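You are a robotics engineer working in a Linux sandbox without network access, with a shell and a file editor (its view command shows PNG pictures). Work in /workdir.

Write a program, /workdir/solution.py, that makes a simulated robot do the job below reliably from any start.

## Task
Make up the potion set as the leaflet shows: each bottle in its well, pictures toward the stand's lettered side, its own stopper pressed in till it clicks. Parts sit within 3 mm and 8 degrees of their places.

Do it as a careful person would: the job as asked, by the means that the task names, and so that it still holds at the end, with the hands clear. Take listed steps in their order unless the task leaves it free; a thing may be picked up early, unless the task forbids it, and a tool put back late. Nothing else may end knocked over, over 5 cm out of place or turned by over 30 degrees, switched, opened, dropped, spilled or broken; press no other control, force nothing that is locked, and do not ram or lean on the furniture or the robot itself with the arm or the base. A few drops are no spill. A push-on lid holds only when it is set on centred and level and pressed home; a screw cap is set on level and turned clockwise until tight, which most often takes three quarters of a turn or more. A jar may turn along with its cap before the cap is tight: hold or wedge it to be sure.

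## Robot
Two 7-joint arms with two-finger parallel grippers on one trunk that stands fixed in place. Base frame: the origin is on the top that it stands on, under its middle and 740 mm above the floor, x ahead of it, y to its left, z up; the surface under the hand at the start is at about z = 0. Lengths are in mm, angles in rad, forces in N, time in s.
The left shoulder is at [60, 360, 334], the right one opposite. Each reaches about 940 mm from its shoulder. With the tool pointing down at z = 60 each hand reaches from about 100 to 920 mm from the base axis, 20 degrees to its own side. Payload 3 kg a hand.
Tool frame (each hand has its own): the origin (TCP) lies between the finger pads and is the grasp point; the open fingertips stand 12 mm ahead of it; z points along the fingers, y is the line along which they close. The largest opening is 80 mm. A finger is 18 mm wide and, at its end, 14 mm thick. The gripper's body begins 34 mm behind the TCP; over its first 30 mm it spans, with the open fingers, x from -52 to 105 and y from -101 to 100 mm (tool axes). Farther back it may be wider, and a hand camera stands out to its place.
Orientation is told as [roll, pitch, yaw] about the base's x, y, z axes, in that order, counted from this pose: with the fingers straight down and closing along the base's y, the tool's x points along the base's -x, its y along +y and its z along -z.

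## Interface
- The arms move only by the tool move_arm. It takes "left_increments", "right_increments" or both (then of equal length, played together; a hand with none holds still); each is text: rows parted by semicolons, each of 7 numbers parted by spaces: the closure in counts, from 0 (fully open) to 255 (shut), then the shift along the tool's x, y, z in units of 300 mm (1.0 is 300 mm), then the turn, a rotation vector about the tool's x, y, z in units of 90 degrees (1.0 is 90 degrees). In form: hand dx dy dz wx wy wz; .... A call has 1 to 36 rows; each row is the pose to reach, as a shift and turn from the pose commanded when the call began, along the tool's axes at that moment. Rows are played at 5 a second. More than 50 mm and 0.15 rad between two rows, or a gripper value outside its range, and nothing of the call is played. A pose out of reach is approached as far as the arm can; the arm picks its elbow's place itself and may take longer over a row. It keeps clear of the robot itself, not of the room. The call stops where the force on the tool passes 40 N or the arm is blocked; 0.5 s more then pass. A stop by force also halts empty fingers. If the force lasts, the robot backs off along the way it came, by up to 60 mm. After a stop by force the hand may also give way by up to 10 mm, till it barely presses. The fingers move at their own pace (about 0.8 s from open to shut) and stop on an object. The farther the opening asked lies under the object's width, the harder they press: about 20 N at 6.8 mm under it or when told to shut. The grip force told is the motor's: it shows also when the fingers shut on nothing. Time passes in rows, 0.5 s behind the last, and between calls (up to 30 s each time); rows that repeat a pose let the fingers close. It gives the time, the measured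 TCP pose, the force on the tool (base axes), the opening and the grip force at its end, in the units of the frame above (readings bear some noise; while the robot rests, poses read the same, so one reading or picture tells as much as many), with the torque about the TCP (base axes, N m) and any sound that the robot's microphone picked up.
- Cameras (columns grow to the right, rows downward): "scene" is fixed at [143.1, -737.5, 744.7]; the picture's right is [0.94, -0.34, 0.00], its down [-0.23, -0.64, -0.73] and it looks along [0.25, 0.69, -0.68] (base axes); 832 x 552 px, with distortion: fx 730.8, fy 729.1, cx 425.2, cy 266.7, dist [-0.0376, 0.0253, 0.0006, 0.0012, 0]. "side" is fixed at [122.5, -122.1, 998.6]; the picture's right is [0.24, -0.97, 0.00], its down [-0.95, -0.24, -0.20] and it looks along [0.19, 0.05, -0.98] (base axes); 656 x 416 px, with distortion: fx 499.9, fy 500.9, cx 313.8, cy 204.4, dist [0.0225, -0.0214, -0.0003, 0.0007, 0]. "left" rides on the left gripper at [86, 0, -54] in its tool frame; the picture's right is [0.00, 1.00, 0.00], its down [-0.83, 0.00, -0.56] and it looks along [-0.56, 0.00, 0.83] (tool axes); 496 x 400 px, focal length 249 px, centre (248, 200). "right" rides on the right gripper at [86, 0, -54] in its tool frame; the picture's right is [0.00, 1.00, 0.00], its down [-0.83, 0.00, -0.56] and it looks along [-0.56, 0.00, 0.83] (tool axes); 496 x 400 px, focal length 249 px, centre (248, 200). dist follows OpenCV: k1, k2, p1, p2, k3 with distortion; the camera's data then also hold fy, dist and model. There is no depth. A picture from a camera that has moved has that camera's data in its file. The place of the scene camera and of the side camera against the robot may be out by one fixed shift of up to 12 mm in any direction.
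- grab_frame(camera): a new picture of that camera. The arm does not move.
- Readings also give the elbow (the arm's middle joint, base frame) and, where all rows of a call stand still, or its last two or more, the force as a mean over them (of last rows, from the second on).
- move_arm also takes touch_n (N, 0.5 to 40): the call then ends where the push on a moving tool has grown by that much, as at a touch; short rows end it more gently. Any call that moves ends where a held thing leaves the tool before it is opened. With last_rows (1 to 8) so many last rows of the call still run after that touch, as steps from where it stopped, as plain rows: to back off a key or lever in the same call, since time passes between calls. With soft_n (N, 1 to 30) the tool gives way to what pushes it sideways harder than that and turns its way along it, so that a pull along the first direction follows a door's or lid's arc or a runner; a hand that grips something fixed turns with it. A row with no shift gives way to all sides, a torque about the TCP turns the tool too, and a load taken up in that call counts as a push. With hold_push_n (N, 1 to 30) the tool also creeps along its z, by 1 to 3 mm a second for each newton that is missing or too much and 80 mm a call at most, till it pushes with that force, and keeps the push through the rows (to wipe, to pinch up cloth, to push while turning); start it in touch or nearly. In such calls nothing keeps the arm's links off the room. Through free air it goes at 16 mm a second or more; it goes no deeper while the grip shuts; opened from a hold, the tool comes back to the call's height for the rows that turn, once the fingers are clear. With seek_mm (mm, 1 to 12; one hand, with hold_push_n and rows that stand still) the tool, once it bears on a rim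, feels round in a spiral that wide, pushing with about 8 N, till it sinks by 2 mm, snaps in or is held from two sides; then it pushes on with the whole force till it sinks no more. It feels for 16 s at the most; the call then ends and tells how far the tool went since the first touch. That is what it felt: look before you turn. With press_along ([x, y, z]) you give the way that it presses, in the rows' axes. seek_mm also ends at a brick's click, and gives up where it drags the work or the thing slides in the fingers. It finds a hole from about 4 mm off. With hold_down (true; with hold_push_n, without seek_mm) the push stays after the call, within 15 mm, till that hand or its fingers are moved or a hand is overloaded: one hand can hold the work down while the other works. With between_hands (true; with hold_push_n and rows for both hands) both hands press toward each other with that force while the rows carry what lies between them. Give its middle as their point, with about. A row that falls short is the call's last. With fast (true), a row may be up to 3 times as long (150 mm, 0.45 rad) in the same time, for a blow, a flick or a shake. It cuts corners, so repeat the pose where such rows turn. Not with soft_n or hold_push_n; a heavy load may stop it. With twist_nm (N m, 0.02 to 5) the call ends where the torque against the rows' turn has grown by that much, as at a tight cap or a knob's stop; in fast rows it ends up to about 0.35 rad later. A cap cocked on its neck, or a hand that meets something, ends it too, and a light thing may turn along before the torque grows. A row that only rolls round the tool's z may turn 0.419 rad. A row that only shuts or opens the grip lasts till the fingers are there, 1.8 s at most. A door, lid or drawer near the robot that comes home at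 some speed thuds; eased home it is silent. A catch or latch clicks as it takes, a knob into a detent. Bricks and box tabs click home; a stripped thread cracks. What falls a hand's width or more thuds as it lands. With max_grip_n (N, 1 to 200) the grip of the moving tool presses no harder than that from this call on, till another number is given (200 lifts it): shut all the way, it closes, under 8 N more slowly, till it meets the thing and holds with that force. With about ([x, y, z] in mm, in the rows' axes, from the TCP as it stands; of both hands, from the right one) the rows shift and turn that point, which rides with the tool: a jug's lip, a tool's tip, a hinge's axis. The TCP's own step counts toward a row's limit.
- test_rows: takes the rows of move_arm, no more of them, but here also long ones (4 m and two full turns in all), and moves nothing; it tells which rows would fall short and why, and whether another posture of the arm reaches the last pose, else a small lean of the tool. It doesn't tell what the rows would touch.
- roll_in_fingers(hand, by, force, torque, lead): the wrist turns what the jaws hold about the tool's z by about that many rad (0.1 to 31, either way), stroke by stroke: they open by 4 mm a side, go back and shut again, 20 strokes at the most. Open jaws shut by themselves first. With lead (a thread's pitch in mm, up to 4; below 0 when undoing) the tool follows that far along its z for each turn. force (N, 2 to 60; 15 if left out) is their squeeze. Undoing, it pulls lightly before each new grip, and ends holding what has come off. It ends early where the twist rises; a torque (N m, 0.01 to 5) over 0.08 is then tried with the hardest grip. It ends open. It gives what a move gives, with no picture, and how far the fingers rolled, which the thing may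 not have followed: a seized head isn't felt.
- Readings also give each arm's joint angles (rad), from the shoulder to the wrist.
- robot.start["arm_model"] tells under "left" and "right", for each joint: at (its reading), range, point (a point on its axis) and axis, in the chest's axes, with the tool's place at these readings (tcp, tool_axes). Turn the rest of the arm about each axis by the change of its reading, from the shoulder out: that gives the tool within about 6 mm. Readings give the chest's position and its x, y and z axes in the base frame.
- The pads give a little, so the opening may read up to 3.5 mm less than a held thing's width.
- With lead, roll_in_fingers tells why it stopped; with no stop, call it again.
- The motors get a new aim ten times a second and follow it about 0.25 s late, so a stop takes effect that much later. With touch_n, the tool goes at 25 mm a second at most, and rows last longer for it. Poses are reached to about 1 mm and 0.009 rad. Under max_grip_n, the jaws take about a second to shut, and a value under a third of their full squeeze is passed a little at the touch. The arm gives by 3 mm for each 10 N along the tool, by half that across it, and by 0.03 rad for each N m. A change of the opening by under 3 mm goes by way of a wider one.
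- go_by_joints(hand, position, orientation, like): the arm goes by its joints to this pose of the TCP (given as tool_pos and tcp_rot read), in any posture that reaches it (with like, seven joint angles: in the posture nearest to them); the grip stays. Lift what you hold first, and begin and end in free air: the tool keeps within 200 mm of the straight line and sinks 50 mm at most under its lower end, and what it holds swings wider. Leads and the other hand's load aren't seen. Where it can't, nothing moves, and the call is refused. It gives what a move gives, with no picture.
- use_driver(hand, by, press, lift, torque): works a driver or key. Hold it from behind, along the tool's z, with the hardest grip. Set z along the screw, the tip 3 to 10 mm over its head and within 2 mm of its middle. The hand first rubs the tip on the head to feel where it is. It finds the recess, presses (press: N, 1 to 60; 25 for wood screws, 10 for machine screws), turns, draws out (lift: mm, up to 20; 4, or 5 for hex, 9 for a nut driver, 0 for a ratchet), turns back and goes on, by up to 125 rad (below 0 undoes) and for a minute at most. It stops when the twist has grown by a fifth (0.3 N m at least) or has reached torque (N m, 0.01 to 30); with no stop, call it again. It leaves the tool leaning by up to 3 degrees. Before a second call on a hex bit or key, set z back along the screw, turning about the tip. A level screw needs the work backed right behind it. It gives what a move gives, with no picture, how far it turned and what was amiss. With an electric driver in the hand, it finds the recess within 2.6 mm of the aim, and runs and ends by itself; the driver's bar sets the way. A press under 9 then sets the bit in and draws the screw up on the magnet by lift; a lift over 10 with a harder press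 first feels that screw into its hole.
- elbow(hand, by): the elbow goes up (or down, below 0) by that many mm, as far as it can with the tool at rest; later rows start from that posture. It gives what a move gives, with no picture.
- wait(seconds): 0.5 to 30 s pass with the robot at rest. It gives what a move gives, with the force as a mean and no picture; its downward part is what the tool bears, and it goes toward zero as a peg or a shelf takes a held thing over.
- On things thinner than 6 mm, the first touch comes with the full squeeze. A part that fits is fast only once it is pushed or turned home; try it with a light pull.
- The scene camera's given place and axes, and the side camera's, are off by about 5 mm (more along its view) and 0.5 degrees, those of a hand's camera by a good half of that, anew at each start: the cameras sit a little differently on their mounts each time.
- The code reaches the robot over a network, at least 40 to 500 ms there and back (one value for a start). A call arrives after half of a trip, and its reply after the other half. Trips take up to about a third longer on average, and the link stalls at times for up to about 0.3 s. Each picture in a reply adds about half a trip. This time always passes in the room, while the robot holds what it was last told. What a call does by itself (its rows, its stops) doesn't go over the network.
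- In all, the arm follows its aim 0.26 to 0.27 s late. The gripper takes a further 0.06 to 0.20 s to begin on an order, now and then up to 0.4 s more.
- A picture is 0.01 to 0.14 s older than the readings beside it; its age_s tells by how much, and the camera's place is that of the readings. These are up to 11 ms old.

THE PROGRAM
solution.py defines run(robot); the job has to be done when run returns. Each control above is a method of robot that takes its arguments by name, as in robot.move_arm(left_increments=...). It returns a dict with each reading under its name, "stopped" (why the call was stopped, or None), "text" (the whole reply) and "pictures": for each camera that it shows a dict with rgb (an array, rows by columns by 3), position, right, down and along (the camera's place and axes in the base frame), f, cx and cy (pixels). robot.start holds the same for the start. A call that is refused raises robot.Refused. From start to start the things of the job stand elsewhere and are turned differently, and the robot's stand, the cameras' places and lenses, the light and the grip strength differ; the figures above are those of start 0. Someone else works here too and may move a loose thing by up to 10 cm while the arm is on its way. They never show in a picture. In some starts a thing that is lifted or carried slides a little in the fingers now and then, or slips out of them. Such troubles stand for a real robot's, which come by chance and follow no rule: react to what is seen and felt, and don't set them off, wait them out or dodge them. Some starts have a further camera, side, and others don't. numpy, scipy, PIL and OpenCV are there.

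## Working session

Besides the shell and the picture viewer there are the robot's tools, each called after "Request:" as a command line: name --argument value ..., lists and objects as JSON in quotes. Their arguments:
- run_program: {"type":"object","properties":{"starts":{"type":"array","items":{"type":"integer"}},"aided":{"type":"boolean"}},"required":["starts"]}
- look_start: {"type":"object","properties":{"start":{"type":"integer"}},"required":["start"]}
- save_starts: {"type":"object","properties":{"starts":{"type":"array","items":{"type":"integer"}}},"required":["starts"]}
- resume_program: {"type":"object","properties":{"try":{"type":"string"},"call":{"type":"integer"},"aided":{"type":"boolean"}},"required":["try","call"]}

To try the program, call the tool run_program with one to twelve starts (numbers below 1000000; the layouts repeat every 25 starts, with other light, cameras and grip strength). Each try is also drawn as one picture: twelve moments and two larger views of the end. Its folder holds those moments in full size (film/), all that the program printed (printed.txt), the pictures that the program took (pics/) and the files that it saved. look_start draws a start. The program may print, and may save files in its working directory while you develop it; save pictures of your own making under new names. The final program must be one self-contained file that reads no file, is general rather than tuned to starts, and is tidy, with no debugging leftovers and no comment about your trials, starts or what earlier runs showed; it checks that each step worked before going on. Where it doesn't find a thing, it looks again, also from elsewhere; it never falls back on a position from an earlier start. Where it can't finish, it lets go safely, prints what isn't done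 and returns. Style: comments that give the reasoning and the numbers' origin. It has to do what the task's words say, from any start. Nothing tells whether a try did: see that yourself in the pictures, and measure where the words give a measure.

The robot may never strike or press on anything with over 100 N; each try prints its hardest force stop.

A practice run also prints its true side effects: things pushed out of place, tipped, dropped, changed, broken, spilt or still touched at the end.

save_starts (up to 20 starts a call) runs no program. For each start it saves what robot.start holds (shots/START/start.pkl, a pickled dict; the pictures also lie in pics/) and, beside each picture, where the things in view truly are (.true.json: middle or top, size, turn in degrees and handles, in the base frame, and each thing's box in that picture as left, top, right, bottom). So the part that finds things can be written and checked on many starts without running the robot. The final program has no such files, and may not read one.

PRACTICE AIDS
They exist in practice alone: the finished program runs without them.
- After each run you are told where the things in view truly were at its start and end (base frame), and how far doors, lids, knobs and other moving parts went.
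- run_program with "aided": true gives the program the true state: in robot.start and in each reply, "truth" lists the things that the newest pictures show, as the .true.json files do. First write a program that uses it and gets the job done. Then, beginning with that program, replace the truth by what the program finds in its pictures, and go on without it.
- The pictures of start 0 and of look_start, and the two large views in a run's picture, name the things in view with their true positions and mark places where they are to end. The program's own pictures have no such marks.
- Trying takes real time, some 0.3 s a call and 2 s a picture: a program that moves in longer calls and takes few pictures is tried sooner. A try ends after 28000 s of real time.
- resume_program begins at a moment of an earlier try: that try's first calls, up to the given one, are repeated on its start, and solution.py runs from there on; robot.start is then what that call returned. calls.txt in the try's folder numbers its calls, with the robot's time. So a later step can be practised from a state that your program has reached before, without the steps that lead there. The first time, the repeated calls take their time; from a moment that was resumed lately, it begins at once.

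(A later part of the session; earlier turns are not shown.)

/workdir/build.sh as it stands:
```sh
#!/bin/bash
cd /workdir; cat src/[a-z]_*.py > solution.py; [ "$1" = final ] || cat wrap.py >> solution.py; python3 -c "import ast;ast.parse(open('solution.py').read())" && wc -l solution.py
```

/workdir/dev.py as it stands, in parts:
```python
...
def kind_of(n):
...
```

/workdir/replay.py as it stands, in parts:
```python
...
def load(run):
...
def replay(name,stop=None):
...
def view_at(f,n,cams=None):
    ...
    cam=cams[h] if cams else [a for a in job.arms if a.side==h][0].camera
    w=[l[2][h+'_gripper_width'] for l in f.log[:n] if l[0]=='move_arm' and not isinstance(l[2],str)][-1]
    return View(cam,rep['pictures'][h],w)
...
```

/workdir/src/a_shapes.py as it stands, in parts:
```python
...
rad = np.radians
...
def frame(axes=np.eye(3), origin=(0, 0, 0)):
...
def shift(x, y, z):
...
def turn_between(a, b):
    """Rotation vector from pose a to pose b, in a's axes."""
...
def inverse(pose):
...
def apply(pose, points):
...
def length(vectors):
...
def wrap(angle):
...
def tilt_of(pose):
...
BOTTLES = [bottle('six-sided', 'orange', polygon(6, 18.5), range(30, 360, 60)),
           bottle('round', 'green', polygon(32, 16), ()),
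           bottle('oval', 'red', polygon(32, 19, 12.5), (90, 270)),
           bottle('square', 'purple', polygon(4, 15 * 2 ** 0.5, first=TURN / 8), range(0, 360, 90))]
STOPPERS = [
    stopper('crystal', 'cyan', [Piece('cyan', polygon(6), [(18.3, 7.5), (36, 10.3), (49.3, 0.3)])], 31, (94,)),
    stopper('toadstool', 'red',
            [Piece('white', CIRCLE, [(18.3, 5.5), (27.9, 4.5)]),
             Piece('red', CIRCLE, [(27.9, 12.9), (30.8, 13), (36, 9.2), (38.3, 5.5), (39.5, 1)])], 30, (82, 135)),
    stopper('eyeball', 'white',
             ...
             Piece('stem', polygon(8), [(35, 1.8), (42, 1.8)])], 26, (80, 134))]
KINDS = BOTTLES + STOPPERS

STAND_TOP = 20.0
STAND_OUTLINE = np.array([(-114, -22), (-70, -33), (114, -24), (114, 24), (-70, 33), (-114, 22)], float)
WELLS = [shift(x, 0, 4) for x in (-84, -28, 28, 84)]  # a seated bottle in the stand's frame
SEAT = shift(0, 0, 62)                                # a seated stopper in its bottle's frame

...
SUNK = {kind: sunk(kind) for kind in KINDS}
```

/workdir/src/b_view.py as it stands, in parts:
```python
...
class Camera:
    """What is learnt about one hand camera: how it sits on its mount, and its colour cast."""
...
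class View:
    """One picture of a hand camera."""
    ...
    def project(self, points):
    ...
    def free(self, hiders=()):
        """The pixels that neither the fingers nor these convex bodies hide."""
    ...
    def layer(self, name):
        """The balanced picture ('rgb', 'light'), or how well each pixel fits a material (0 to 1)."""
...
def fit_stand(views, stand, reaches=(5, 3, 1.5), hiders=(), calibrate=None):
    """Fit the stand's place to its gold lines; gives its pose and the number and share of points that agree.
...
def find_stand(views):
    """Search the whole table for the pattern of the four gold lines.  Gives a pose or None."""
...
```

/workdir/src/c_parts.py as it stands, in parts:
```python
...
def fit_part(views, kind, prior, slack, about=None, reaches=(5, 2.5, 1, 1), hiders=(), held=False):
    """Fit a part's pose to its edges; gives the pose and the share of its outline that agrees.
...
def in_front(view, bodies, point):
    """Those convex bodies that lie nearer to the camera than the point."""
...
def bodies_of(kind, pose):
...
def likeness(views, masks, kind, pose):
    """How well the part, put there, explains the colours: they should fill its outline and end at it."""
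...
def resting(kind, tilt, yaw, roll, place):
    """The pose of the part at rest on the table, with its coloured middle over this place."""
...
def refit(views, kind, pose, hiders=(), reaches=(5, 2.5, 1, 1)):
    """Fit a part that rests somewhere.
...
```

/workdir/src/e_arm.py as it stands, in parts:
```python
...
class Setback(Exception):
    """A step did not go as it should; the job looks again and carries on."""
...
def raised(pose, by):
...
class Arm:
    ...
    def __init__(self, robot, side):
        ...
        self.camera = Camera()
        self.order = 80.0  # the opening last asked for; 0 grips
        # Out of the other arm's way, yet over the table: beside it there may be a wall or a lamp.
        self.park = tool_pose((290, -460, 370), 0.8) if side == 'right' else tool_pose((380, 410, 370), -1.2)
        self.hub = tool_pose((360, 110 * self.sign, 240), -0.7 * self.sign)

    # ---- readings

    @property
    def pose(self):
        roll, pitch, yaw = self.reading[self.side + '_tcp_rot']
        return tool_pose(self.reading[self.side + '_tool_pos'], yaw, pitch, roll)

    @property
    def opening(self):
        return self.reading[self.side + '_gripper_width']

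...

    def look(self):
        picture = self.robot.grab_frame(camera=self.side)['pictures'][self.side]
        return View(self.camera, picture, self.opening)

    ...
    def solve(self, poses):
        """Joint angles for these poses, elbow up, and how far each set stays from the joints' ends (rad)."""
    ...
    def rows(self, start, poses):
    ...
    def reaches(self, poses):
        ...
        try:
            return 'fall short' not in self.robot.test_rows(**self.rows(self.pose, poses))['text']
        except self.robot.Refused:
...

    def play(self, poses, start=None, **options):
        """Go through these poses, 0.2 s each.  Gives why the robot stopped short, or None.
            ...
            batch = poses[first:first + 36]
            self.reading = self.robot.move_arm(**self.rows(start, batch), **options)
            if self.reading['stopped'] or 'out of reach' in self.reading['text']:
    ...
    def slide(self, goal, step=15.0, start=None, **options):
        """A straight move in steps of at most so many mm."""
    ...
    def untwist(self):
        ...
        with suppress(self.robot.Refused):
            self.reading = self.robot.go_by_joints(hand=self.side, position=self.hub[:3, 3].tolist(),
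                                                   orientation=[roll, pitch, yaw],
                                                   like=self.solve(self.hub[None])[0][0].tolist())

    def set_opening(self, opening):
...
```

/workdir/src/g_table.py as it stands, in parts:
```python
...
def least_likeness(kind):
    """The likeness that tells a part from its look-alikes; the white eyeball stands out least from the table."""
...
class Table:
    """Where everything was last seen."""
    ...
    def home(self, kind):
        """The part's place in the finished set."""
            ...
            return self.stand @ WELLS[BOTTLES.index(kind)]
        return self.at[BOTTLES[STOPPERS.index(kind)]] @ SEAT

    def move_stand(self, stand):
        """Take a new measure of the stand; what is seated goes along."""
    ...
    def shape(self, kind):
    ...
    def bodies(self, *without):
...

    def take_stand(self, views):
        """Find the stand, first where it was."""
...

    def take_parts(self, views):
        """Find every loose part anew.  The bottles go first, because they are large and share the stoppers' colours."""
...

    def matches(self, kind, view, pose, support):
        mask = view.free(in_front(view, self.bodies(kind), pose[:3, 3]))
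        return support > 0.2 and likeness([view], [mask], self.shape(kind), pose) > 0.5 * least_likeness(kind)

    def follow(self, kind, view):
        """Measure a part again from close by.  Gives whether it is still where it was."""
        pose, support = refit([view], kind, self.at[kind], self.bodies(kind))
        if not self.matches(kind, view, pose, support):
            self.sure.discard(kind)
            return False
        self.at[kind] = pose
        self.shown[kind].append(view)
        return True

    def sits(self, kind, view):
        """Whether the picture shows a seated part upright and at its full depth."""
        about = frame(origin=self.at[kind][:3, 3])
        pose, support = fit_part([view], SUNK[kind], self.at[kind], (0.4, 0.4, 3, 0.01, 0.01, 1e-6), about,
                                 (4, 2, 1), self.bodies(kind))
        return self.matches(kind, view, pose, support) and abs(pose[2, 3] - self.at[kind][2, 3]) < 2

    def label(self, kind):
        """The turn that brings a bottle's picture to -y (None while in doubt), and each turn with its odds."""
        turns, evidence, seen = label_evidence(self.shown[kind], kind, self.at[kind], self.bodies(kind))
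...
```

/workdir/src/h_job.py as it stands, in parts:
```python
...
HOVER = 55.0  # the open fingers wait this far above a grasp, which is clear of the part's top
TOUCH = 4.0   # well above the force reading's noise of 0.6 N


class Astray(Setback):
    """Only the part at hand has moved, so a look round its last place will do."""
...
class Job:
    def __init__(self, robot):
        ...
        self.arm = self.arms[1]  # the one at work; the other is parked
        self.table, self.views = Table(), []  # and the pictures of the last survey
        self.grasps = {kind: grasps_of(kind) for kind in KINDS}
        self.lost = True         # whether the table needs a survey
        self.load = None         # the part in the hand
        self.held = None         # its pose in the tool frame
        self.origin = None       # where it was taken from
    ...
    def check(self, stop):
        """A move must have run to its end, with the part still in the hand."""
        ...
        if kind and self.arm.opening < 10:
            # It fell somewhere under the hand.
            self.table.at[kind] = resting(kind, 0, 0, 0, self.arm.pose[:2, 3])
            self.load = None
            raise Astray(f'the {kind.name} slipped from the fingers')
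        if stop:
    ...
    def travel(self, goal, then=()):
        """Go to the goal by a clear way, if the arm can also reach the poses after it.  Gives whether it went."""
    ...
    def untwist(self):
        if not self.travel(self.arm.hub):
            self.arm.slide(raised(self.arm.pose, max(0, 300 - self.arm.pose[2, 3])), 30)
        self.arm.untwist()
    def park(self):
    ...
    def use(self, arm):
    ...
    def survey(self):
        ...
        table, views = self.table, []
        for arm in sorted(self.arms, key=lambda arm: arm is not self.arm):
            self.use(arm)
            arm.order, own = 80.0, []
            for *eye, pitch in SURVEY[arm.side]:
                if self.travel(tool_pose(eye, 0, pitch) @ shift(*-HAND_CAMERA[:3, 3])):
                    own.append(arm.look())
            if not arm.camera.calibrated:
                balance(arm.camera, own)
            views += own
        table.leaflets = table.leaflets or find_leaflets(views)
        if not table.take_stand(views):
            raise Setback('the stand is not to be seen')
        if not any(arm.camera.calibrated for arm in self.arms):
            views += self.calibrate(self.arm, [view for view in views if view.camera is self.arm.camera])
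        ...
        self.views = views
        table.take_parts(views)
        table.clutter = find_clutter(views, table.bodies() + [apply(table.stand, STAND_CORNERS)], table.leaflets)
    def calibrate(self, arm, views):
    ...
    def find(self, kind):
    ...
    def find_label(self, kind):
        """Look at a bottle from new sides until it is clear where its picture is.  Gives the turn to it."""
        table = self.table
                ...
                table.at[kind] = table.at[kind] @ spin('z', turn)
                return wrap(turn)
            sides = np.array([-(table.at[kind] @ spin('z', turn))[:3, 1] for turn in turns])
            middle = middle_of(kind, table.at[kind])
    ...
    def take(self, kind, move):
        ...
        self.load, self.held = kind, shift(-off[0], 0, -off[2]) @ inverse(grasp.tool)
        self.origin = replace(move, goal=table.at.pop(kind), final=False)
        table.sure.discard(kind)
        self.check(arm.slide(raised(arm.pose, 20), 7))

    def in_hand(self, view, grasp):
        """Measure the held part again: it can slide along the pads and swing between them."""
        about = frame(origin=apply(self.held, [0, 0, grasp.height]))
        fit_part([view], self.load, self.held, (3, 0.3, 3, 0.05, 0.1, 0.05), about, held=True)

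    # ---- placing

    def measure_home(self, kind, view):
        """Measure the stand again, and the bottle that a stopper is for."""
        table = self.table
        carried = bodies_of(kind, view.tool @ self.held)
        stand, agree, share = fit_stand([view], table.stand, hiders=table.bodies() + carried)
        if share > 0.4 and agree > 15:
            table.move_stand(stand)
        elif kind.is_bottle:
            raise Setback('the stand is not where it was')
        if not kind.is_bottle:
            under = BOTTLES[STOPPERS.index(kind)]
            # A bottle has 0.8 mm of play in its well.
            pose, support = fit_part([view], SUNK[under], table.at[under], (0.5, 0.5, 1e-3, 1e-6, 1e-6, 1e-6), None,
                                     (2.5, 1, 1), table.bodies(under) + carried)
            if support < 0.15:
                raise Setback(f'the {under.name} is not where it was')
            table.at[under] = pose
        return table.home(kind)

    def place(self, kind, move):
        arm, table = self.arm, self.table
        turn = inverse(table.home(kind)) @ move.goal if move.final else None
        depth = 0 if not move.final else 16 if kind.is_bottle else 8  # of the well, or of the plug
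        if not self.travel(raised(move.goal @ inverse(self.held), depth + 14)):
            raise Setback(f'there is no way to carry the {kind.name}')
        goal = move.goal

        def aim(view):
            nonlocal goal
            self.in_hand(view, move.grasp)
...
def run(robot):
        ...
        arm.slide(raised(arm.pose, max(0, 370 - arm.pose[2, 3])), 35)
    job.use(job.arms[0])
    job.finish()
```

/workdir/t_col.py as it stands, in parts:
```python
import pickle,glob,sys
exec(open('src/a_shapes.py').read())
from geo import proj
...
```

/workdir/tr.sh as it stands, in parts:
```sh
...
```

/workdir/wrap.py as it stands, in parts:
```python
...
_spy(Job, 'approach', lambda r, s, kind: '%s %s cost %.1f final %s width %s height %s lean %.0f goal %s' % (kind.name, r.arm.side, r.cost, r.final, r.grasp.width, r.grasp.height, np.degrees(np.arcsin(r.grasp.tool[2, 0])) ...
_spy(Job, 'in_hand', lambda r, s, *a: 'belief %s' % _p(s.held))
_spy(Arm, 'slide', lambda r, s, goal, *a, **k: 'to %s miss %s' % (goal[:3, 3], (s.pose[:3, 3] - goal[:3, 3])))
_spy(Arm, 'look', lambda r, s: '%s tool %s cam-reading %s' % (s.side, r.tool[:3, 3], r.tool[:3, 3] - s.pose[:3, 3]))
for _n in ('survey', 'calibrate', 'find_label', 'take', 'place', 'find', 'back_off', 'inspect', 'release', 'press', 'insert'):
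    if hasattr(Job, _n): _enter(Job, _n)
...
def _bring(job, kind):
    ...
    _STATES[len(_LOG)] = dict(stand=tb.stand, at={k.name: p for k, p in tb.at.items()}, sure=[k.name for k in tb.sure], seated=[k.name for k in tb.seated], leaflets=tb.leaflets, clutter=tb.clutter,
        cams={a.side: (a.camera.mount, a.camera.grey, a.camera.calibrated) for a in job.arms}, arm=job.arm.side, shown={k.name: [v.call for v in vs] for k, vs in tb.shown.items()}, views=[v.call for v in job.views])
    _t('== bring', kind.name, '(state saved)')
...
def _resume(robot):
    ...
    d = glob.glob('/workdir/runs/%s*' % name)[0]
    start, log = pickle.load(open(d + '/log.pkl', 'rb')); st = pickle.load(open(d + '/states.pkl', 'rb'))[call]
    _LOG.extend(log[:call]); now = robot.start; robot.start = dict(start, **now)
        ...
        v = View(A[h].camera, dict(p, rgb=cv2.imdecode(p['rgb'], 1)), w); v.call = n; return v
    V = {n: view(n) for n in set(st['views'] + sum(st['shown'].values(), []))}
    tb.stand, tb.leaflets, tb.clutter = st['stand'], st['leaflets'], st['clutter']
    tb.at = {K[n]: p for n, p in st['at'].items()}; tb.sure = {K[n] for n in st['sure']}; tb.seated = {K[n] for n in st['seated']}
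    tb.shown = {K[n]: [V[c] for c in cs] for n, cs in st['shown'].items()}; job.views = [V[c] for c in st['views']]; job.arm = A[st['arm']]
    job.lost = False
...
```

View /workdir/v/a.png

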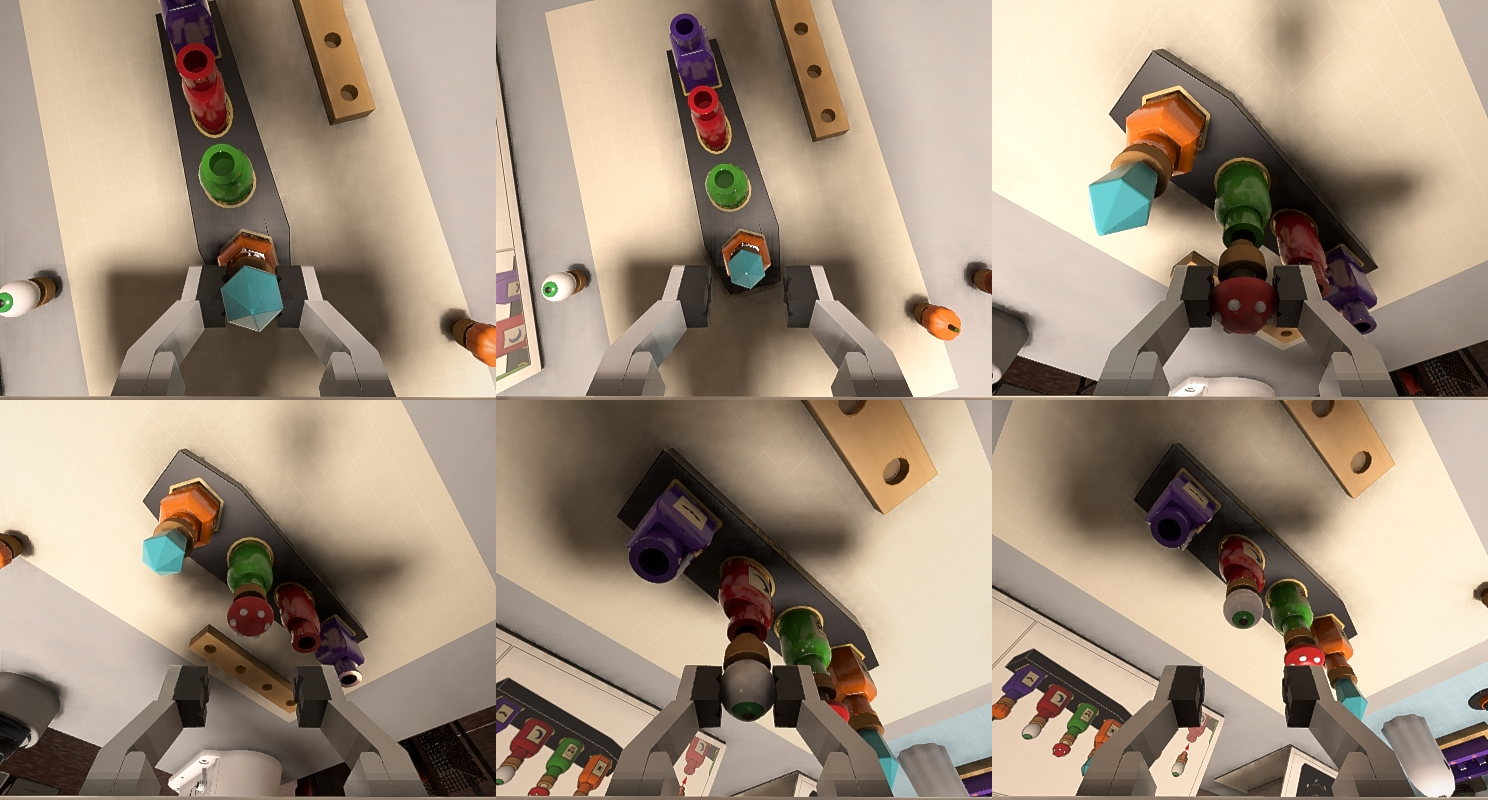

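```bash
cd /workdir; python3 - <<'E'
def sub(p,a,b,n=1):
    s=open(p).read(); assert a in s,(p,a); open(p,'w').write(s.replace(a,b))
def between(p,a,b,new):
    s=open(p).read(); i=s.index(a); j=s.index(b,i) if b else len(s); open(p,'w').write(s[:i]+new+s[j:])
A,E,G,H='src/a_shapes.py','src/e_arm.py','src/g_table.py','src/h_job.py'
sub(A,"SEAT = shift(0, 0, 62) ","SEAT = shift(0, 0, 61) ")
# ---- arm: one door for all calls, so that no sound is missed
sub(E,"""        self.order = 80.0  # the opening last asked for; 0 grips
""","""        self.order = 80.0     # the opening last asked for; 0 grips
        self.clicked = False  # set by the sound of a stopper going home
""")
sub(E,"""    # ---- readings

""","""    # ---- readings

    def ask(self, control, **arguments):
        \"\"\"A sound is told in one reply only, so every call goes through here.\"\"\"
        reply = getattr(self.robot, control)(**arguments)
        self.clicked |= any(word in str(reply.get('heard')) for word in ('snap', 'click'))
        return reply

""")
sub(E,"self.robot.grab_frame(camera=self.side)","self.ask('grab_frame', camera=self.side)")
sub(E,"self.robot.test_rows(**self.rows(self.pose, poses))","self.ask('test_rows', **self.rows(self.pose, poses))")
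sub(E,"self.robot.move_arm(**self.rows(start, batch), **options)","self.ask('move_arm', **self.rows(start, batch), **options)")
sub(E,"""            self.reading = self.robot.go_by_joints(hand=self.side, position=self.hub[:3, 3].tolist(),
                                                   orientation=[roll, pitch, yaw],
                                                   like=self.solve(self.hub[None])[0][0].tolist())""",
"""            self.reading = self.ask('go_by_joints', hand=self.side, position=self.hub[:3, 3].tolist(),
                                    orientation=[roll, pitch, yaw], like=self.solve(self.hub[None])[0][0].tolist())""")
sub(E,"""    @property
    def twisted(self):""","""    def rise(self, by, step, **options):
        return self.slide(raised(self.pose, by), step, **options)

    @property
    def twisted(self):""")

between(G,"    def take_stand(self, views):","    def take_parts",'''    def follow_stand(self, views, hiders=()):
        """Measure the stand again by its gold lines.  Gives whether enough of them are where they were."""
        stand, agree, share = fit_stand(views, self.stand, hiders=self.bodies() + list(hiders))
        if agree > 15 and share > 0.45:
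            self.move_stand(stand)
        return agree > 15 and share > 0.45

    def bottles_stay(self, views, hiders=()):
        """Whether a seated bottle shows that the stand has not moved; the bottles hide its gold lines."""
        return any(likeness(views, [view.free(self.bodies(kind) + list(hiders)) for view in views], SUNK[kind],
                            self.at[kind]) > least_likeness(kind) for kind in self.seated if kind.is_bottle)

    def take_stand(self, views):
        """Find the stand, first where it was."""
        if self.stand is not None and self.follow_stand(views):
            return True
        stand = find_stand(views)
        if stand is not None:
            self.move_stand(stand)
        return stand is not None or self.bottles_stay(views)

''')
between(G,"    def matches(self","    def label(self",'''    def matches(self, kind, view, pose, support):
        """A good half of the outline is proof enough; in the hand's shadow the colours may be too dark to tell."""
        mask = view.free(in_front(view, self.bodies(kind), pose[:3, 3]))
        return support > 0.55 or (support > 0.2 and likeness([view], [mask], self.shape(kind), pose)
                                  > 0.5 * least_likeness(kind))

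    def follow(self, kind, view):
        """Measure a part again from close by.  Gives whether it is still where it was."""
        pose, support = refit([view], self.shape(kind), self.at[kind], self.bodies(kind))
        if not self.matches(kind, view, pose, support):
            return False
        self.at[kind] = pose
        self.shown[kind].append(view)
        return True

    def sits(self, kind, view):
        """Whether the picture shows a seated bottle upright and at its full depth."""
        about = frame(origin=self.at[kind][:3, 3])
        pose, support = fit_part([view], SUNK[kind], self.at[kind], (0.4, 0.4, 3, 0.01, 0.01, 1e-6), about,
                                 (4, 2, 1), self.bodies(kind))
        return self.matches(kind, view, pose, support) and pose[2, 3] - self.at[kind][2, 3] < 3

''')

sub(H,"""        self.table, self.views = Table(), []  # and the pictures of the last survey
""","""        self.table = Table()
""")
sub(H,"""            # It fell somewhere under the hand.
            self.table.at[kind] = resting(kind, 0, 0, 0, self.arm.pose[:2, 3])
            self.load = None
            raise Astray(f'the {kind.name} slipped from the fingers')""","""            self.load = None
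            raise Setback(f'the {kind.name} slipped from the fingers')""")
between(H,"        if not any(arm.camera.calibrated for arm in self.arms):","        table.take_parts(views)",'''        for arm in sorted(self.arms, key=lambda arm: arm is not self.arm):
            if not arm.camera.calibrated:
                views += self.calibrate(arm, [view for view in views if view.camera is arm.camera])
''')
sub(H,"""            if not arm.camera.calibrated:
                self.calibrate(arm, [view for view in self.views if view.camera is arm.camera])
""","")
sub(H,'''"""Look at a bottle from new sides until it is clear where its picture is.  Gives the turn to it."""''','''"""Look at a bottle from new sides until it is clear where its picture is, and turn its frame to suit."""''')
sub(H,"                return wrap(turn)\n","                return\n")
sub(H,"self.arm.slide(raised(self.arm.pose, max(0, 300 - self.arm.pose[2, 3])), 30)","self.arm.rise(max(0, 300 - self.arm.pose[2, 3]), 30)")
between(H,"        self.origin = replace(move",None,'''        self.origin = replace(move, goal=table.at.pop(kind), final=False)
        table.sure.discard(kind)
        self.before = view
        self.check(arm.rise(20 + (WELL_DEPTH if self.origin.goal[2, 3] > 2 else 0), 7))

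    def in_hand(self, view, grasp):
        """Measure the held part again: it can slide along the pads and swing between them."""
        about = frame(origin=apply(self.held, [0, 0, grasp.height]))
        fit_part([view], self.load, self.held, (3, 0.3, 3, 0.05, 0.1, 0.05), about, held=True)

    # ---- placing

    def measure_home(self, kind, view):
        """Measure the stand again, or the bottle that a stopper is for."""
        table = self.table
        carried = bodies_of(kind, view.tool @ self.held)
        if kind.is_bottle:
            if not (table.follow_stand([view], carried) or table.bottles_stay([view], carried)):
                raise Setback('the stand is not where it was')
        else:
            under = PARTNER[kind]
            # A bottle has 0.8 mm of play in its well, and each press shifts the light stand a little.
            pose, support = fit_part([view], SUNK[under], table.at[under], (1, 1, 1e-3, 1e-6, 1e-6, 1e-6), None,
                                     (4, 2, 1, 1), table.bodies(under) + carried)
            if support < 0.2:
                raise Setback(f'the {under.name} is not where it was')
            table.at[under] = pose
        return table.home(kind)

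    def press(self):
        """Press a stopper that is in its neck until it clicks.  From 20 N on it would slide between the pads."""
        arm = self.arm
        for _ in range(8):
            if arm.clicked or arm.push > 15:
                break
            arm.rise(-2, 1)
        if arm.push > 3:
            arm.rise(arm.push / ARM_STIFFNESS, 2)
        return arm.clicked

    def insert(self, kind, move):
        """Lower the held part into its well or neck.  Gives its pose there."""
        arm, table = self.arm, self.table
        turn, goal = inverse(table.home(kind)) @ move.goal, move.goal
        depth = WELL_DEPTH if kind.is_bottle else PLUG_LENGTH

        def aim(view):
            nonlocal goal
            self.in_hand(view, move.grasp)
            goal = self.measure_home(kind, view) @ turn
            return goal @ inverse(self.held)

        def short():
            return (arm.pose @ self.held)[2, 3] - goal[2, 3]

        def sink():
            """Gives whether the part got past the rim."""
            arm.rise(-short() - 5, 1.5, touch_n=TOUCH)
            self.check(None)
            return short() < 0.55 * depth

        arm.clicked = False
        for _ in range(3):
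            self.come_down(aim, depth + np.array([9, 5, 2.5]))
            inside = sink()
            if not inside and not arm.clicked:
                arm.play([arm.pose] * 2, hold_push_n=10, seek_mm=3, press_along=(-arm.pose[2, :3]).tolist())
                inside = sink()
            if inside if kind.is_bottle else arm.clicked or (inside and self.press()):
                return goal
            self.check(arm.rise(depth + 12 - short(), 5))
        raise Setback(f'the {kind.name} does not go in')

    def set_down(self, kind, move):
        """Lower the held part onto the table."""
        arm = self.arm

        def aim(view):
            self.in_hand(view, move.grasp)
            return move.goal @ inverse(self.held)

        self.come_down(aim, [6])
        arm.rise(move.goal[2, 3] - (arm.pose @ self.held)[2, 3] - 5, 1.5, touch_n=TOUCH)
        self.check(None)
        return move.goal

    def place(self, kind, move):
        arm, table = self.arm, self.table
        above = 14 + move.final * (WELL_DEPTH if kind.is_bottle else PLUG_LENGTH)
        if not self.travel(raised(move.goal @ inverse(self.held), above)):
            raise Setback(f'there is no way to carry the {kind.name}')
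        table.at[kind] = self.insert(kind, move) if move.final else self.set_down(kind, move)
        table.shown[kind] = []
        (table.seated if move.final else table.sure).add(kind)
        arm.set_opening(move.opening)
        self.load = None
        self.check(arm.rise(HOVER, 10))
        if not move.final:
            self.follow(kind, arm.look())
        elif kind.is_bottle:
            self.inspect(kind)

    def inspect(self, kind):
        """Check that a bottle is down in its well with its picture to the front; if not, it counts as loose again."""
        table, view = self.table, self.arm.look()
        try:
            if not table.sits(kind, view):
                raise Astray(f'the {kind.name} is not down in its well')
            self.follow(kind, view)
            self.find_label(kind)
        except Setback:
            table.seated.discard(kind)
            raise
        # 8 degrees are allowed, and the picture's direction is measured to about 2.
        if length(turn_between(table.at[kind], table.stand)) > rad(5):
            table.seated.discard(kind)
            table.sure.add(kind)

    # ---- the whole job

    def bring(self, kind):
        """One move of a part toward its place."""
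        table = self.table
        if kind not in table.at:
            raise Setback(f'the {kind.name} is not to be seen')
        if kind not in table.sure:
            self.find(kind)
        if kind.is_bottle and tilt_of(table.at[kind]) < 0.1:
            self.find_label(kind)
        move = self.approach(kind)
        self.take(kind, move)
        self.place(kind, move)

    def back_off(self):
        """After a setback: put back what the hand holds, and rise clear of everything."""
        with suppress(Setback):
            if self.load:
                self.place(self.load, self.origin)
        arm = self.arm
        if self.load:
            arm.rise(-arm.pose[2, 3], 4, touch_n=TOUCH)
            arm.set_opening(self.origin.opening)
            self.load = None
        arm.rise(max(0, 130 - arm.pose[2, 3]), 15)

    def work(self):
        for kind in KINDS:
            for _ in range(5):
                if kind in self.table.seated or not (kind.is_bottle or PARTNER[kind] in self.table.seated):
                    break
                try:
                    if self.lost:
                        self.survey()
                    self.lost = False
                    self.bring(kind)
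                except Setback as setback:
                    print(f'Setback: {setback}.')
                    self.lost = not isinstance(setback, Astray)
                    self.table.sure.discard(kind)
                    self.back_off()

    def finish(self):
        self.work()
        with suppress(Setback):
            self.park()
        undone = [kind.name for kind in KINDS if kind not in self.table.seated]
        print('Not in place: ' + ', '.join(undone) + '.' if undone else 'The potion set is made up.')


def run(robot):
    job = Job(robot)
    for arm in job.arms:  # both hands begin over the table; they first rise above everything on it
        arm.rise(max(0, 370 - arm.pose[2, 3]), 35)
    job.arm = job.arms[0]
    job.use(job.arms[1])
    job.finish()
''')
sub(H,"TOUCH = 4.0   # well above the force reading's noise of 0.6 N\n","TOUCH = 4.0   # well above the force reading's noise of 0.6 N\nARM_STIFFNESS = 2.6  # N for each mm that the tool is pushed up\n")
sub(A,"KINDS = BOTTLES + STOPPERS\n","KINDS = BOTTLES + STOPPERS\nPARTNER = dict(zip(STOPPERS, BOTTLES))  # the bottle that the leaflet shows under each stopper\n")
sub(A,"STAND_TOP = 20.0\n","STAND_TOP, WELL_DEPTH, PLUG_LENGTH = 20.0, 16.0, 9.0\n")
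sub(G,"self.at[BOTTLES[STOPPERS.index(kind)]] @ SEAT","self.at[PARTNER[kind]] @ SEAT")
W='wrap.py'
sub(W,", views=[v.call for v in job.views])",")")
sub(W,"set(st['views'] + sum(st['shown'].values(), []))","set(sum(st['shown'].values(), []))")
sub(W," job.views = [V[c] for c in st['views']];","")
sub(W,"""_spy(Job, 'in_hand', lambda r, s, *a: 'belief %s' % _p(s.held))""","""def _true(job, view):
    for t in _LOG[-1][2].get('truth') or []:
        n = t['name'].split()
        if n[0] == job.load.name.split()[0] and n[-1] == job.load.name.split()[-1]:
            mid = apply(view.tool @ job.held, [0, 0, job.load.height / 2])
            return 'TRUE-belief mid(base) %s %s' % (np.array(t['centre']) - mid, {k: v for k, v in t.items() if k in ('yaw', 'tilt')})
    return ''
_spy(Job, 'in_hand', lambda r, s, view, *a: 'belief %s %s' % (_p(s.held), _true(s, view)))
_spy(Job, 'inspect', lambda r, s, kind: '%s %s off %.1f' % (kind.name, _p(s.table.at[kind]), np.degrees(length(turn_between(s.table.at[kind], s.table.stand)))))""")
sub(W,"'release', 'press', 'insert')","'set_down', 'press', 'insert')")
E
sed -i 's/^    job.arm = job.arms\[0\]$//; s/^    job.use(job.arms\[1\])$/    job.use(job.arms[0])/' src/h_job.py; python3 - <<'E'
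p='/workdir/src/h_job.py'; s=open(p).read()
s=s.replace("35)\n\n    job.use(job.arms[0])","35)\n    job.use(job.arms[0])"); open(p,'w').write(s)
E
tail -8 src/h_job.py; ./build.sh; python3 - <<'E'
import pickle
st,L=pickle.load(open('/workdir/runs/014_start0/log.pkl','rb'))
print([t for t in L[190][2]['truth'] if 'crystal' in t['name']])
E
```

```text
def run(robot):
    job = Job(robot)
    for arm in job.arms:  # both hands begin over the table; they first rise above everything on it
        arm.rise(max(0, 370 - arm.pose[2, 3]), 35)
    job.use(job.arms[0])
    job.finish()
1835 solution.py
[{'name': 'crystal stopper', 'centre': [367.0, -13.0, 113.0], 'size': [21.0, 21.0, 49.0], 'yaw': 179.0, 'tilt': 0, 'foot_top_z': [88.0, 137.0]}]
```

Request:
run_program --starts '[3,1,2]' --aided true

```text
start 3: the program ran to its end; ended at 928 s after 558 calls; force stops 0; side effects: none; picture: runs/015_start3/film.png
truly, at the start (base frame, mm): potion stand middle [418.0, -168.0, 10.0], turned -3.0 degrees; round potion bottle middle [451.0, 60.0, 35.0], turned -121.0 degrees; square potion bottle middle [322.0, -68.0, 35.0], turned 17.0 degrees; six-sided potion bottle middle [289.0, 29.0, 35.0], turned 14.0 degrees; oval potion bottle middle [485.0, 131.0, 35.0], turned 172.0 degrees; toadstool stopper middle [262.0, -85.0, 20.0], turned -117.0 degrees; pumpkin stopper middle [470.0, -41.0, 21.0], turned 96.0 degrees; crystal stopper middle [322.0, -305.0, 25.0], turned -126.0 degrees; eyeball stopper middle [404.0, -77.0, 20.0], turned -172.0 degrees; leaflet middle [662.0, -115.0, 133.0], turned -87.0 degrees; ghost shade middle [396.0, 253.0, 48.0], turned -100.0 degrees; leaflet middle [645.0, 383.0, 133.0], turned -90.0 degrees
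truly, at the end (base frame, mm): potion stand middle [418.0, -181.0, 10.0], turned -9.0 degrees; round potion bottle middle [391.0, -176.0, 39.0], turned -10.0 degrees; square potion bottle middle [502.0, -194.0, 39.0], turned -8.0 degrees; six-sided potion bottle middle [335.0, -168.0, 39.0], turned -6.0 degrees; oval potion bottle middle [446.0, -185.0, 39.0], turned -9.0 degrees; toadstool stopper middle [391.0, -176.0, 85.0], turned -140.0 degrees; pumpkin stopper middle [502.0, -194.0, 86.0], turned 88.0 degrees; crystal stopper middle [322.0, -305.0, 25.0], turned -126.0 degrees; eyeball stopper middle [446.0, -185.0, 85.0], turned 180.0 degrees; night light base middle [361.0, 383.0, 15.0], turned -90.0 degrees; ghost shade middle [396.0, 253.0, 48.0], turned -100.0 degrees; leaflet middle [645.0, 383.0, 133.0], turned -90.0 degrees; witch hat middle [281.0, 268.0, 23.0], turned -90.0 degrees
Setback: the six-sided bottle's picture is not to be seen.
Setback: the six-sided bottle's picture is not to be seen.
Setback: the six-sided bottle's picture is not to be seen.
Setback: the six-sided bottle's picture is not to be seen.
Setback: the six-sided bottle's picture is not to be seen.
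Not in place: six-sided bottle, crystal stopper.
calls 558 real 785 s

start 1: the program ran to its end; ended at 1489 s after 940 calls; force stops 0; side effects: none; picture: runs/015_start1/film.png
truly, at the start (base frame, mm): potion stand middle [267.0, -316.0, 10.0], turned -28.0 degrees; round potion bottle middle [110.0, -9.0, 35.0], turned 94.0 degrees; square potion bottle middle [313.0, -40.0, 35.0], turned 151.0 degrees; six-sided potion bottle middle [126.0, 67.0, 35.0], turned -153.0 degrees; oval potion bottle middle [287.0, 23.0, 35.0], turned 33.0 degrees; toadstool stopper middle [279.0, 136.0, 20.0], turned 109.0 degrees; pumpkin stopper middle [380.0, 69.0, 21.0], turned -92.0 degrees; crystal stopper middle [196.0, 103.0, 25.0], turned -170.0 degrees; eyeball stopper middle [366.0, -28.0, 20.0], turned -177.0 degrees; leaflet middle [592.0, -86.0, 133.0], turned -82.0 degrees; ghost shade middle [346.0, 303.0, 48.0], turned -100.0 degrees
truly, at the end (base frame, mm): potion stand middle [266.0, -317.0, 10.0], turned -27.0 degrees; round potion bottle middle [241.0, -304.0, 39.0], turned -29.0 degrees; square potion bottle middle [315.0, -41.0, 35.0], turned 151.0 degrees; six-sided potion bottle middle [191.0, -278.0, 39.0], turned -27.0 degrees; oval potion bottle middle [291.0, -329.0, 39.0], turned -25.0 degrees; toadstool stopper middle [279.0, 136.0, 20.0], turned 109.0 degrees; pumpkin stopper middle [380.0, 69.0, 21.0], turned -92.0 degrees; crystal stopper middle [196.0, 103.0, 25.0], turned -170.0 degrees; eyeball stopper middle [291.0, -329.0, 85.0], turned 128.0 degrees; ghost shade middle [346.0, 303.0, 48.0], turned -100.0 degrees; leaflet middle [595.0, 433.0, 133.0], turned -90.0 degrees; night light base middle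 [311.0, 433.0, 15.0], turned -90.0 degrees; witch hat middle [231.0, 318.0, 23.0], turned -90.0 degrees
Setback: the six-sided bottle's picture is not to be seen.
Setback: the left arm stopped: out of reach.
Setback: the left arm stopped: out of reach.
Setback: the six-sided bottle's picture is not to be seen.
Setback: the left arm stopped: out of reach.
Setback: the left arm stopped: out of reach.
Setback: the round bottle's picture is not to be seen.
Setback: the round bottle's picture is not to be seen.
Setback: the round bottle's picture is not to be seen.
Setback: the stand is not where it was.
Setback: the stand is not where it was.
Setback: the stand is not where it was.
Setback: the stand is not where it was.
Setback: the stand is not where it was.
Not in place: six-sided bottle, round bottle, square bottle, crystal stopper, toadstool stopper, pumpkin stopper.
calls 940 real 1275 s

start 2: the program ran to its end; ended at 1287 s after 593 calls; force stops 0; side effects: none; picture: runs/015_start2/film.png
truly, at the start (base frame, mm): potion stand middle [414.0, -194.0, 10.0], turned -107.0 degrees; round potion bottle middle [140.0, 117.0, 35.0], turned 53.0 degrees; square potion bottle middle [473.0, 104.0, 35.0], turned 165.0 degrees; six-sided potion bottle middle [391.0, 46.0, 35.0], turned -166.0 degrees; oval potion bottle middle [315.0, 103.0, 35.0], turned 84.0 degrees; toadstool stopper middle [247.0, 111.0, 20.0], turned 148.0 degrees; pumpkin stopper middle [298.0, -65.0, 21.0], turned 125.0 degrees; crystal stopper middle [262.0, -317.0, 10.0], turned 71.0 degrees; eyeball stopper middle [330.0, -353.0, 20.0], turned 132.0 degrees; leaflet middle [661.0, -87.0, 133.0], turned -91.0 degrees; ghost shade middle [396.0, 253.0, 48.0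], turned -100.0 degrees; leaflet middle [645.0, 383.0, 133.0], turned -90.0 degrees; witch hat middle [281.0, 268.0, 23.0], turned -90.0 degrees; night light base middle [361.0, 383.0, 15.0], turned -90.0 degrees
truly, at the end (base frame, mm): potion stand middle [414.0, -193.0, 10.0], turned -108.0 degrees; round potion bottle middle [422.0, -166.0, 39.0], turned -106.0 degrees; square potion bottle middle [389.0, -273.0, 39.0], turned -108.0 degrees; six-sided potion bottle middle [439.0, -113.0, 39.0], turned -107.0 degrees; oval potion bottle middle [405.0, -220.0, 39.0], turned -107.0 degrees; toadstool stopper middle [422.0, -166.0, 85.0], turned 147.0 degrees; pumpkin stopper middle [389.0, -273.0, 86.0], turned 123.0 degrees; crystal stopper middle [262.0, -317.0, 10.0], turned 71.0 degrees; eyeball stopper middle [405.0, -220.0, 85.0], turned 141.0 degrees; night light base middle [361.0, 383.0, 15.0], turned -90.0 degrees; ghost shade middle [396.0, 253.0, 48.0], turned -100.0 degrees; leaflet middle [645.0, 383.0, 133.0], turned -90.0 degrees; witch hat middle [281.0, 268.0, 23.0], turned -90.0 degrees
Setback: the stand is not where it was.
Setback: the stand is not where it was.
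Setback: there is no way to take the crystal stopper.
Setback: there is no way to take the crystal stopper.
Setback: there is no way to take the crystal stopper.
Setback: there is no way to take the crystal stopper.
Setback: there is no way to take the crystal stopper.
Not in place: crystal stopper.
calls 593 real 982 s
```

```bash
cd /workdir; ls runs | tail -3; n=$(grep -n 'SETBACK' runs/015_start3/trace.txt | head -1); echo $n; W=230 ./tr.sh 015_start3 44 112 'label|inspect|SETB|HELD|belief|approach|TOUCH|fit_part|fit_stand' | head -60
```

```text
015_start1
015_start2
015_start3
128:[92] SETBACK the six-sided bottle's picture is not to be seen
[50] fit_stand 7 views [ 418.08 -168.08 0. ] yaw -3.1 tilt 0.0 agree 586 share 1.00
[50] >> find_label six-sided bottle
[50] label_evidence six-sided bottle best 240 ev 0.48 seen 1.08 (array([ 0. , -0.08, 0.48, -0.75, -0.36, -1.12]), array([0. , 0.08, 1.08, 0.75, 0.36, 1.12]))
[52] approach six-sided bottle left cost 0.5 final True width 32 height 41 lean 0 goal [ 334.2 -163.49 4. ] yaw -3.1 tilt 0.0
[53] fit_part six-sided bottle [289.26 29.25 -0. ] yaw 14.5 tilt 0.0 support 0.87
[55] fit_part six-sided bottle [289.3 29.17 -0. ] yaw 15.0 tilt 0.0 support 0.84
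[57] fit_part six-sided bottle [289.43 29.29 -0. ] yaw 14.5 tilt 0.0 support 0.79
[59] fit_part six-sided bottle [289.26 28.93 -0. ] yaw 13.9 tilt 0.0 support 0.74
[64] fit_part six-sided bottle HELD [-1. 0.36 45.71] yaw 60.2 tilt 179.7 support 0.94
[64] in_hand belief [-0.93 0. 45.3 ] yaw 60.0 tilt 180.0 TRUE-belief mid(base) [0.56 0.08 0.3 ] {'yaw': -3.0, 'tilt': 0}
[64] fit_stand 1 views [ 418.11 -168.51 0. ] yaw -3.0 tilt 0.0 agree 75 share 1.00
[66] fit_part six-sided bottle HELD [-1.06 0.36 45.66] yaw 60.2 tilt 179.6 support 0.89
[66] in_hand belief [-0.93 0. 45.3 ] yaw 60.0 tilt 180.0 TRUE-belief mid(base) [0.48 0.2 0.23] {'yaw': -3.0, 'tilt': 1}
[66] fit_stand 1 views [ 418.33 -168.14 0. ] yaw -3.1 tilt 0.0 agree 68 share 0.97
[68] fit_part six-sided bottle HELD [-1.17 0.37 45.71] yaw 60.1 tilt 179.6 support 0.89
[68] in_hand belief [-0.93 0. 45.3 ] yaw 60.0 tilt 180.0 TRUE-belief mid(base) [ 0.26 0.12 -0.24] {'yaw': -3.0, 'tilt': 0}
[68] fit_stand 1 views [ 418.55 -168.38 0. ] yaw -3.1 tilt 0.0 agree 65 share 0.98
[70] move left 16 T t 112.1 [335.1, -163.1, 49.4] [0.002, 0.002, -2.143] F [0.2, 0.3, -1.0] w 31.4 24.2 ["stopped in row 14 (left hand): TOUCH"]
[72] >> inspect six-sided bottle
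[73] fit_part six-sided bottle [ 334.82 -163.66 3.7 ] yaw -3.1 tilt 0.2 support 0.94
[73] fit_part six-sided bottle [ 335.15 -163.47 4. ] yaw -3.3 tilt 0.0 support 0.93
[73] >> find_label six-sided bottle
[73] label_evidence six-sided bottle best 240 ev 0.00 seen 0.00 (array([-0.45, -0.48, 0. , 0. , 0. , 0. ]), array([0.45, 0.48, 0. , 0. , 0. , 0. ]))
[76] fit_part six-sided bottle [ 334.3 -164.44 4. ] yaw -2.9 tilt 0.0 support 0.83
[76] label_evidence six-sided bottle best 240 ev 0.00 seen 0.00 (array([-0.47, -0.5 , 0. , 0. , -0.05, -1. ]), array([0.47, 0.5 , 0. , 0. , 0.88, 1. ]))
[79] fit_part six-sided bottle [ 334.14 -163.51 4. ] yaw -3.0 tilt 0.0 support 0.91
[79] label_evidence six-sided bottle best 360 ev 0.02 seen 0.89 (array([-0.47, -0.48, -0.79, -1. , 0.02, -1. ]), array([0.47, 0.48, 0.79, 1. , 0.89, 1. ]))
[83] fit_part six-sided bottle [ 334.07 -164.63 4. ] yaw -1.9 tilt 0.0 support 0.83
[83] label_evidence six-sided bottle best 360 ev 0.21 seen 1.90 (array([-0.49, -0.49, -0.92, -1.51, 0.21, -1. ]), array([0.49, 0.49, 0.92, 1.51, 1.9 , 1. ]))
[86] fit_part six-sided bottle [ 333.96 -164.59 4. ] yaw -2.2 tilt 0.0 support 0.86
[86] label_evidence six-sided bottle best 360 ev 0.42 seen 2.89 (array([-0.49, -0.49, -0.92, -2.02, 0.42, -1. ]), array([0.49, 0.49, 0.92, 2.02, 2.89, 1. ]))
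[89] fit_part six-sided bottle [ 334.19 -164.85 4. ] yaw -3.4 tilt 0.0 support 0.90
[89] label_evidence six-sided bottle best 360 ev 0.68 seen 3.86 (array([-0.47, -0.51, -0.89, -1.95, 0.68, -1.26]), array([0.47, 0.51, 0.89, 1.95, 3.86, 1.26]))
[92] fit_part six-sided bottle [ 334.35 -164.49 4. ] yaw -3.8 tilt 0.0 support 0.90
[92] SETBACK the six-sided bottle's picture is not to be seen
```

```bash
cd /workdir; cat > st.py <<'E'
"""state(run, call) -> table (saved state at or before that call), view(n)"""
exec(open('/workdir/replay.py').read())
class Run:
    def __init__(s,name):
        s.dir=glob.glob(f'/workdir/runs/{name}*')[0]; s.start,s.log=pickle.load(open(s.dir+'/log.pkl','rb')); s.states=pickle.load(open(s.dir+'/states.pkl','rb'))
        st=s.states[max(s.states)]; s.cams={h:Camera(*c) for h,c in st['cams'].items()}
    def view(s,n):
        h=s.log[n-1][1]['camera']; p=s.log[n-1][2]['pictures'][h]
        w=([l[2][h+'_gripper_width'] for l in s.log[:n] if l[0]=='move_arm' and not isinstance(l[2],str)] or [80])[-1]
        v=View(s.cams[h],dict(p,rgb=cv2.imdecode(p['rgb'],1)),w); v.call=n; return v
    def frames(s,a=1,b=None): return [n for n in range(a,min(b or 9999,len(s.log))+1) if s.log[n-1][0]=='grab_frame']
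    def truth(s,n,kind,exact=False):
        for l in s.log[(n-1 if exact else 0):n][::-1]:
            for t in (l[2].get('truth') or [] if not isinstance(l[2],str) else []):
                if (kind_of(t['name']) is kind) if kind!='stand' else 'stand' in t['name']: return t
    def job(s,n):
        c=max(k for k in s.states if k<=n); st=s.states[c]
        class R: pass
        r=R(); r.start=dict(s.start); r.Refused=KeyError
        job=Job(r); tb=job.table; K={k.name:k for k in KINDS}
        for a in job.arms:
            a.camera=s.cams[a.side]; a.reading=[l[2] for l in s.log[:c] if l[0] in('move_arm','go_by_joints') and not isinstance(l[2],str)][-1]
        tb.stand,tb.leaflets,tb.clutter=st['stand'],st['leaflets'],st['clutter']
        tb.at={K[k]:p for k,p in st['at'].items()}; tb.sure={K[k] for k in st['sure']}; tb.seated={K[k] for k in st['seated']}
        job.arm=[a for a in job.arms if a.side==st['arm']][0]; job.call=c
        return job
def crop(v,point,half_mm=35,size=200,layer=None):
    c=v.project(np.array([point]))[0]; half=half_mm*v.focal/v.depth(np.array(point)); k=size/2/half
    M=np.array([[k,0,size/2-k*c[0]],[0,k,size/2-k*c[1]]])
    src=v.raw[:,:,::-1].copy() if layer is None else np.uint8(np.dstack([v.layer(layer)*255]*3))
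    im=cv2.warpAffine(src,M,(size,size),flags=cv2.INTER_CUBIC); cv2.putText(im,str(v.call),(2,12),0,.45,(0,255,255),1); return im
def sheet(ims,cols,name='v/a.png'):
    ims=list(ims); ims+=[ims[0]*0]*(-len(ims)%cols); cv2.imwrite('/workdir/'+name,np.vstack([np.hstack(ims[i:i+cols]) for i in range(0,len(ims),cols)]))
E
./tr.sh 015_start1 0 999 'SETB|bring' | head -24; python3 - <<'E'
exec(open('/workdir/st.py').read())
r=Run('015_start3'); print(r.cams)
ims=[]
for L in (None,'tint orange'):
    ims+=[crop(r.view(n),[334.5,-164,38],layer=L) for n in (73,76,79,83,86,89,92)]
sheet(ims,7)
E
```

```text
[55] == bring six-sided bottle (state saved)
[104] SETBACK the six-sided bottle's picture is not to be seen
[131] == bring six-sided bottle (state saved)
[153] SETBACK the left arm stopped: out of reach
[180] == bring six-sided bottle (state saved)
[206] SETBACK the left arm stopped: out of reach
[236] == bring six-sided bottle (state saved)
[272] SETBACK the six-sided bottle's picture is not to be seen
[299] == bring six-sided bottle (state saved)
[321] SETBACK the left arm stopped: out of reach
[348] == bring round bottle (state saved)
[367] == bring round bottle (state saved)
[382] SETBACK the left arm stopped: out of reach
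[417] == bring round bottle (state saved)
[469] SETBACK the round bottle's picture is not to be seen
[496] == bring round bottle (state saved)
[516] SETBACK the round bottle's picture is not to be seen
[543] == bring round bottle (state saved)
[563] SETBACK the round bottle's picture is not to be seen
[590] == bring oval bottle (state saved)
[629] == bring square bottle (state saved)
[648] SETBACK the stand is not where it was
[684] == bring square bottle (state saved)
[703] SETBACK the stand is not where it was
{'left': Camera(mount=array([-0.52,  0.52, -4.69, -0.  , -0.  ,  0.  ]), grey=array([200.62, 188.72, 174.51], dtype=float32), calibrated=True), 'right': Camera(mount=array([-0.33,  1.3 ,  2.84,  0.  ,  0.  ,  0.  ]), grey=array([192.  , 201.44, 198.27], dtype=float32), calibrated=True)}
```

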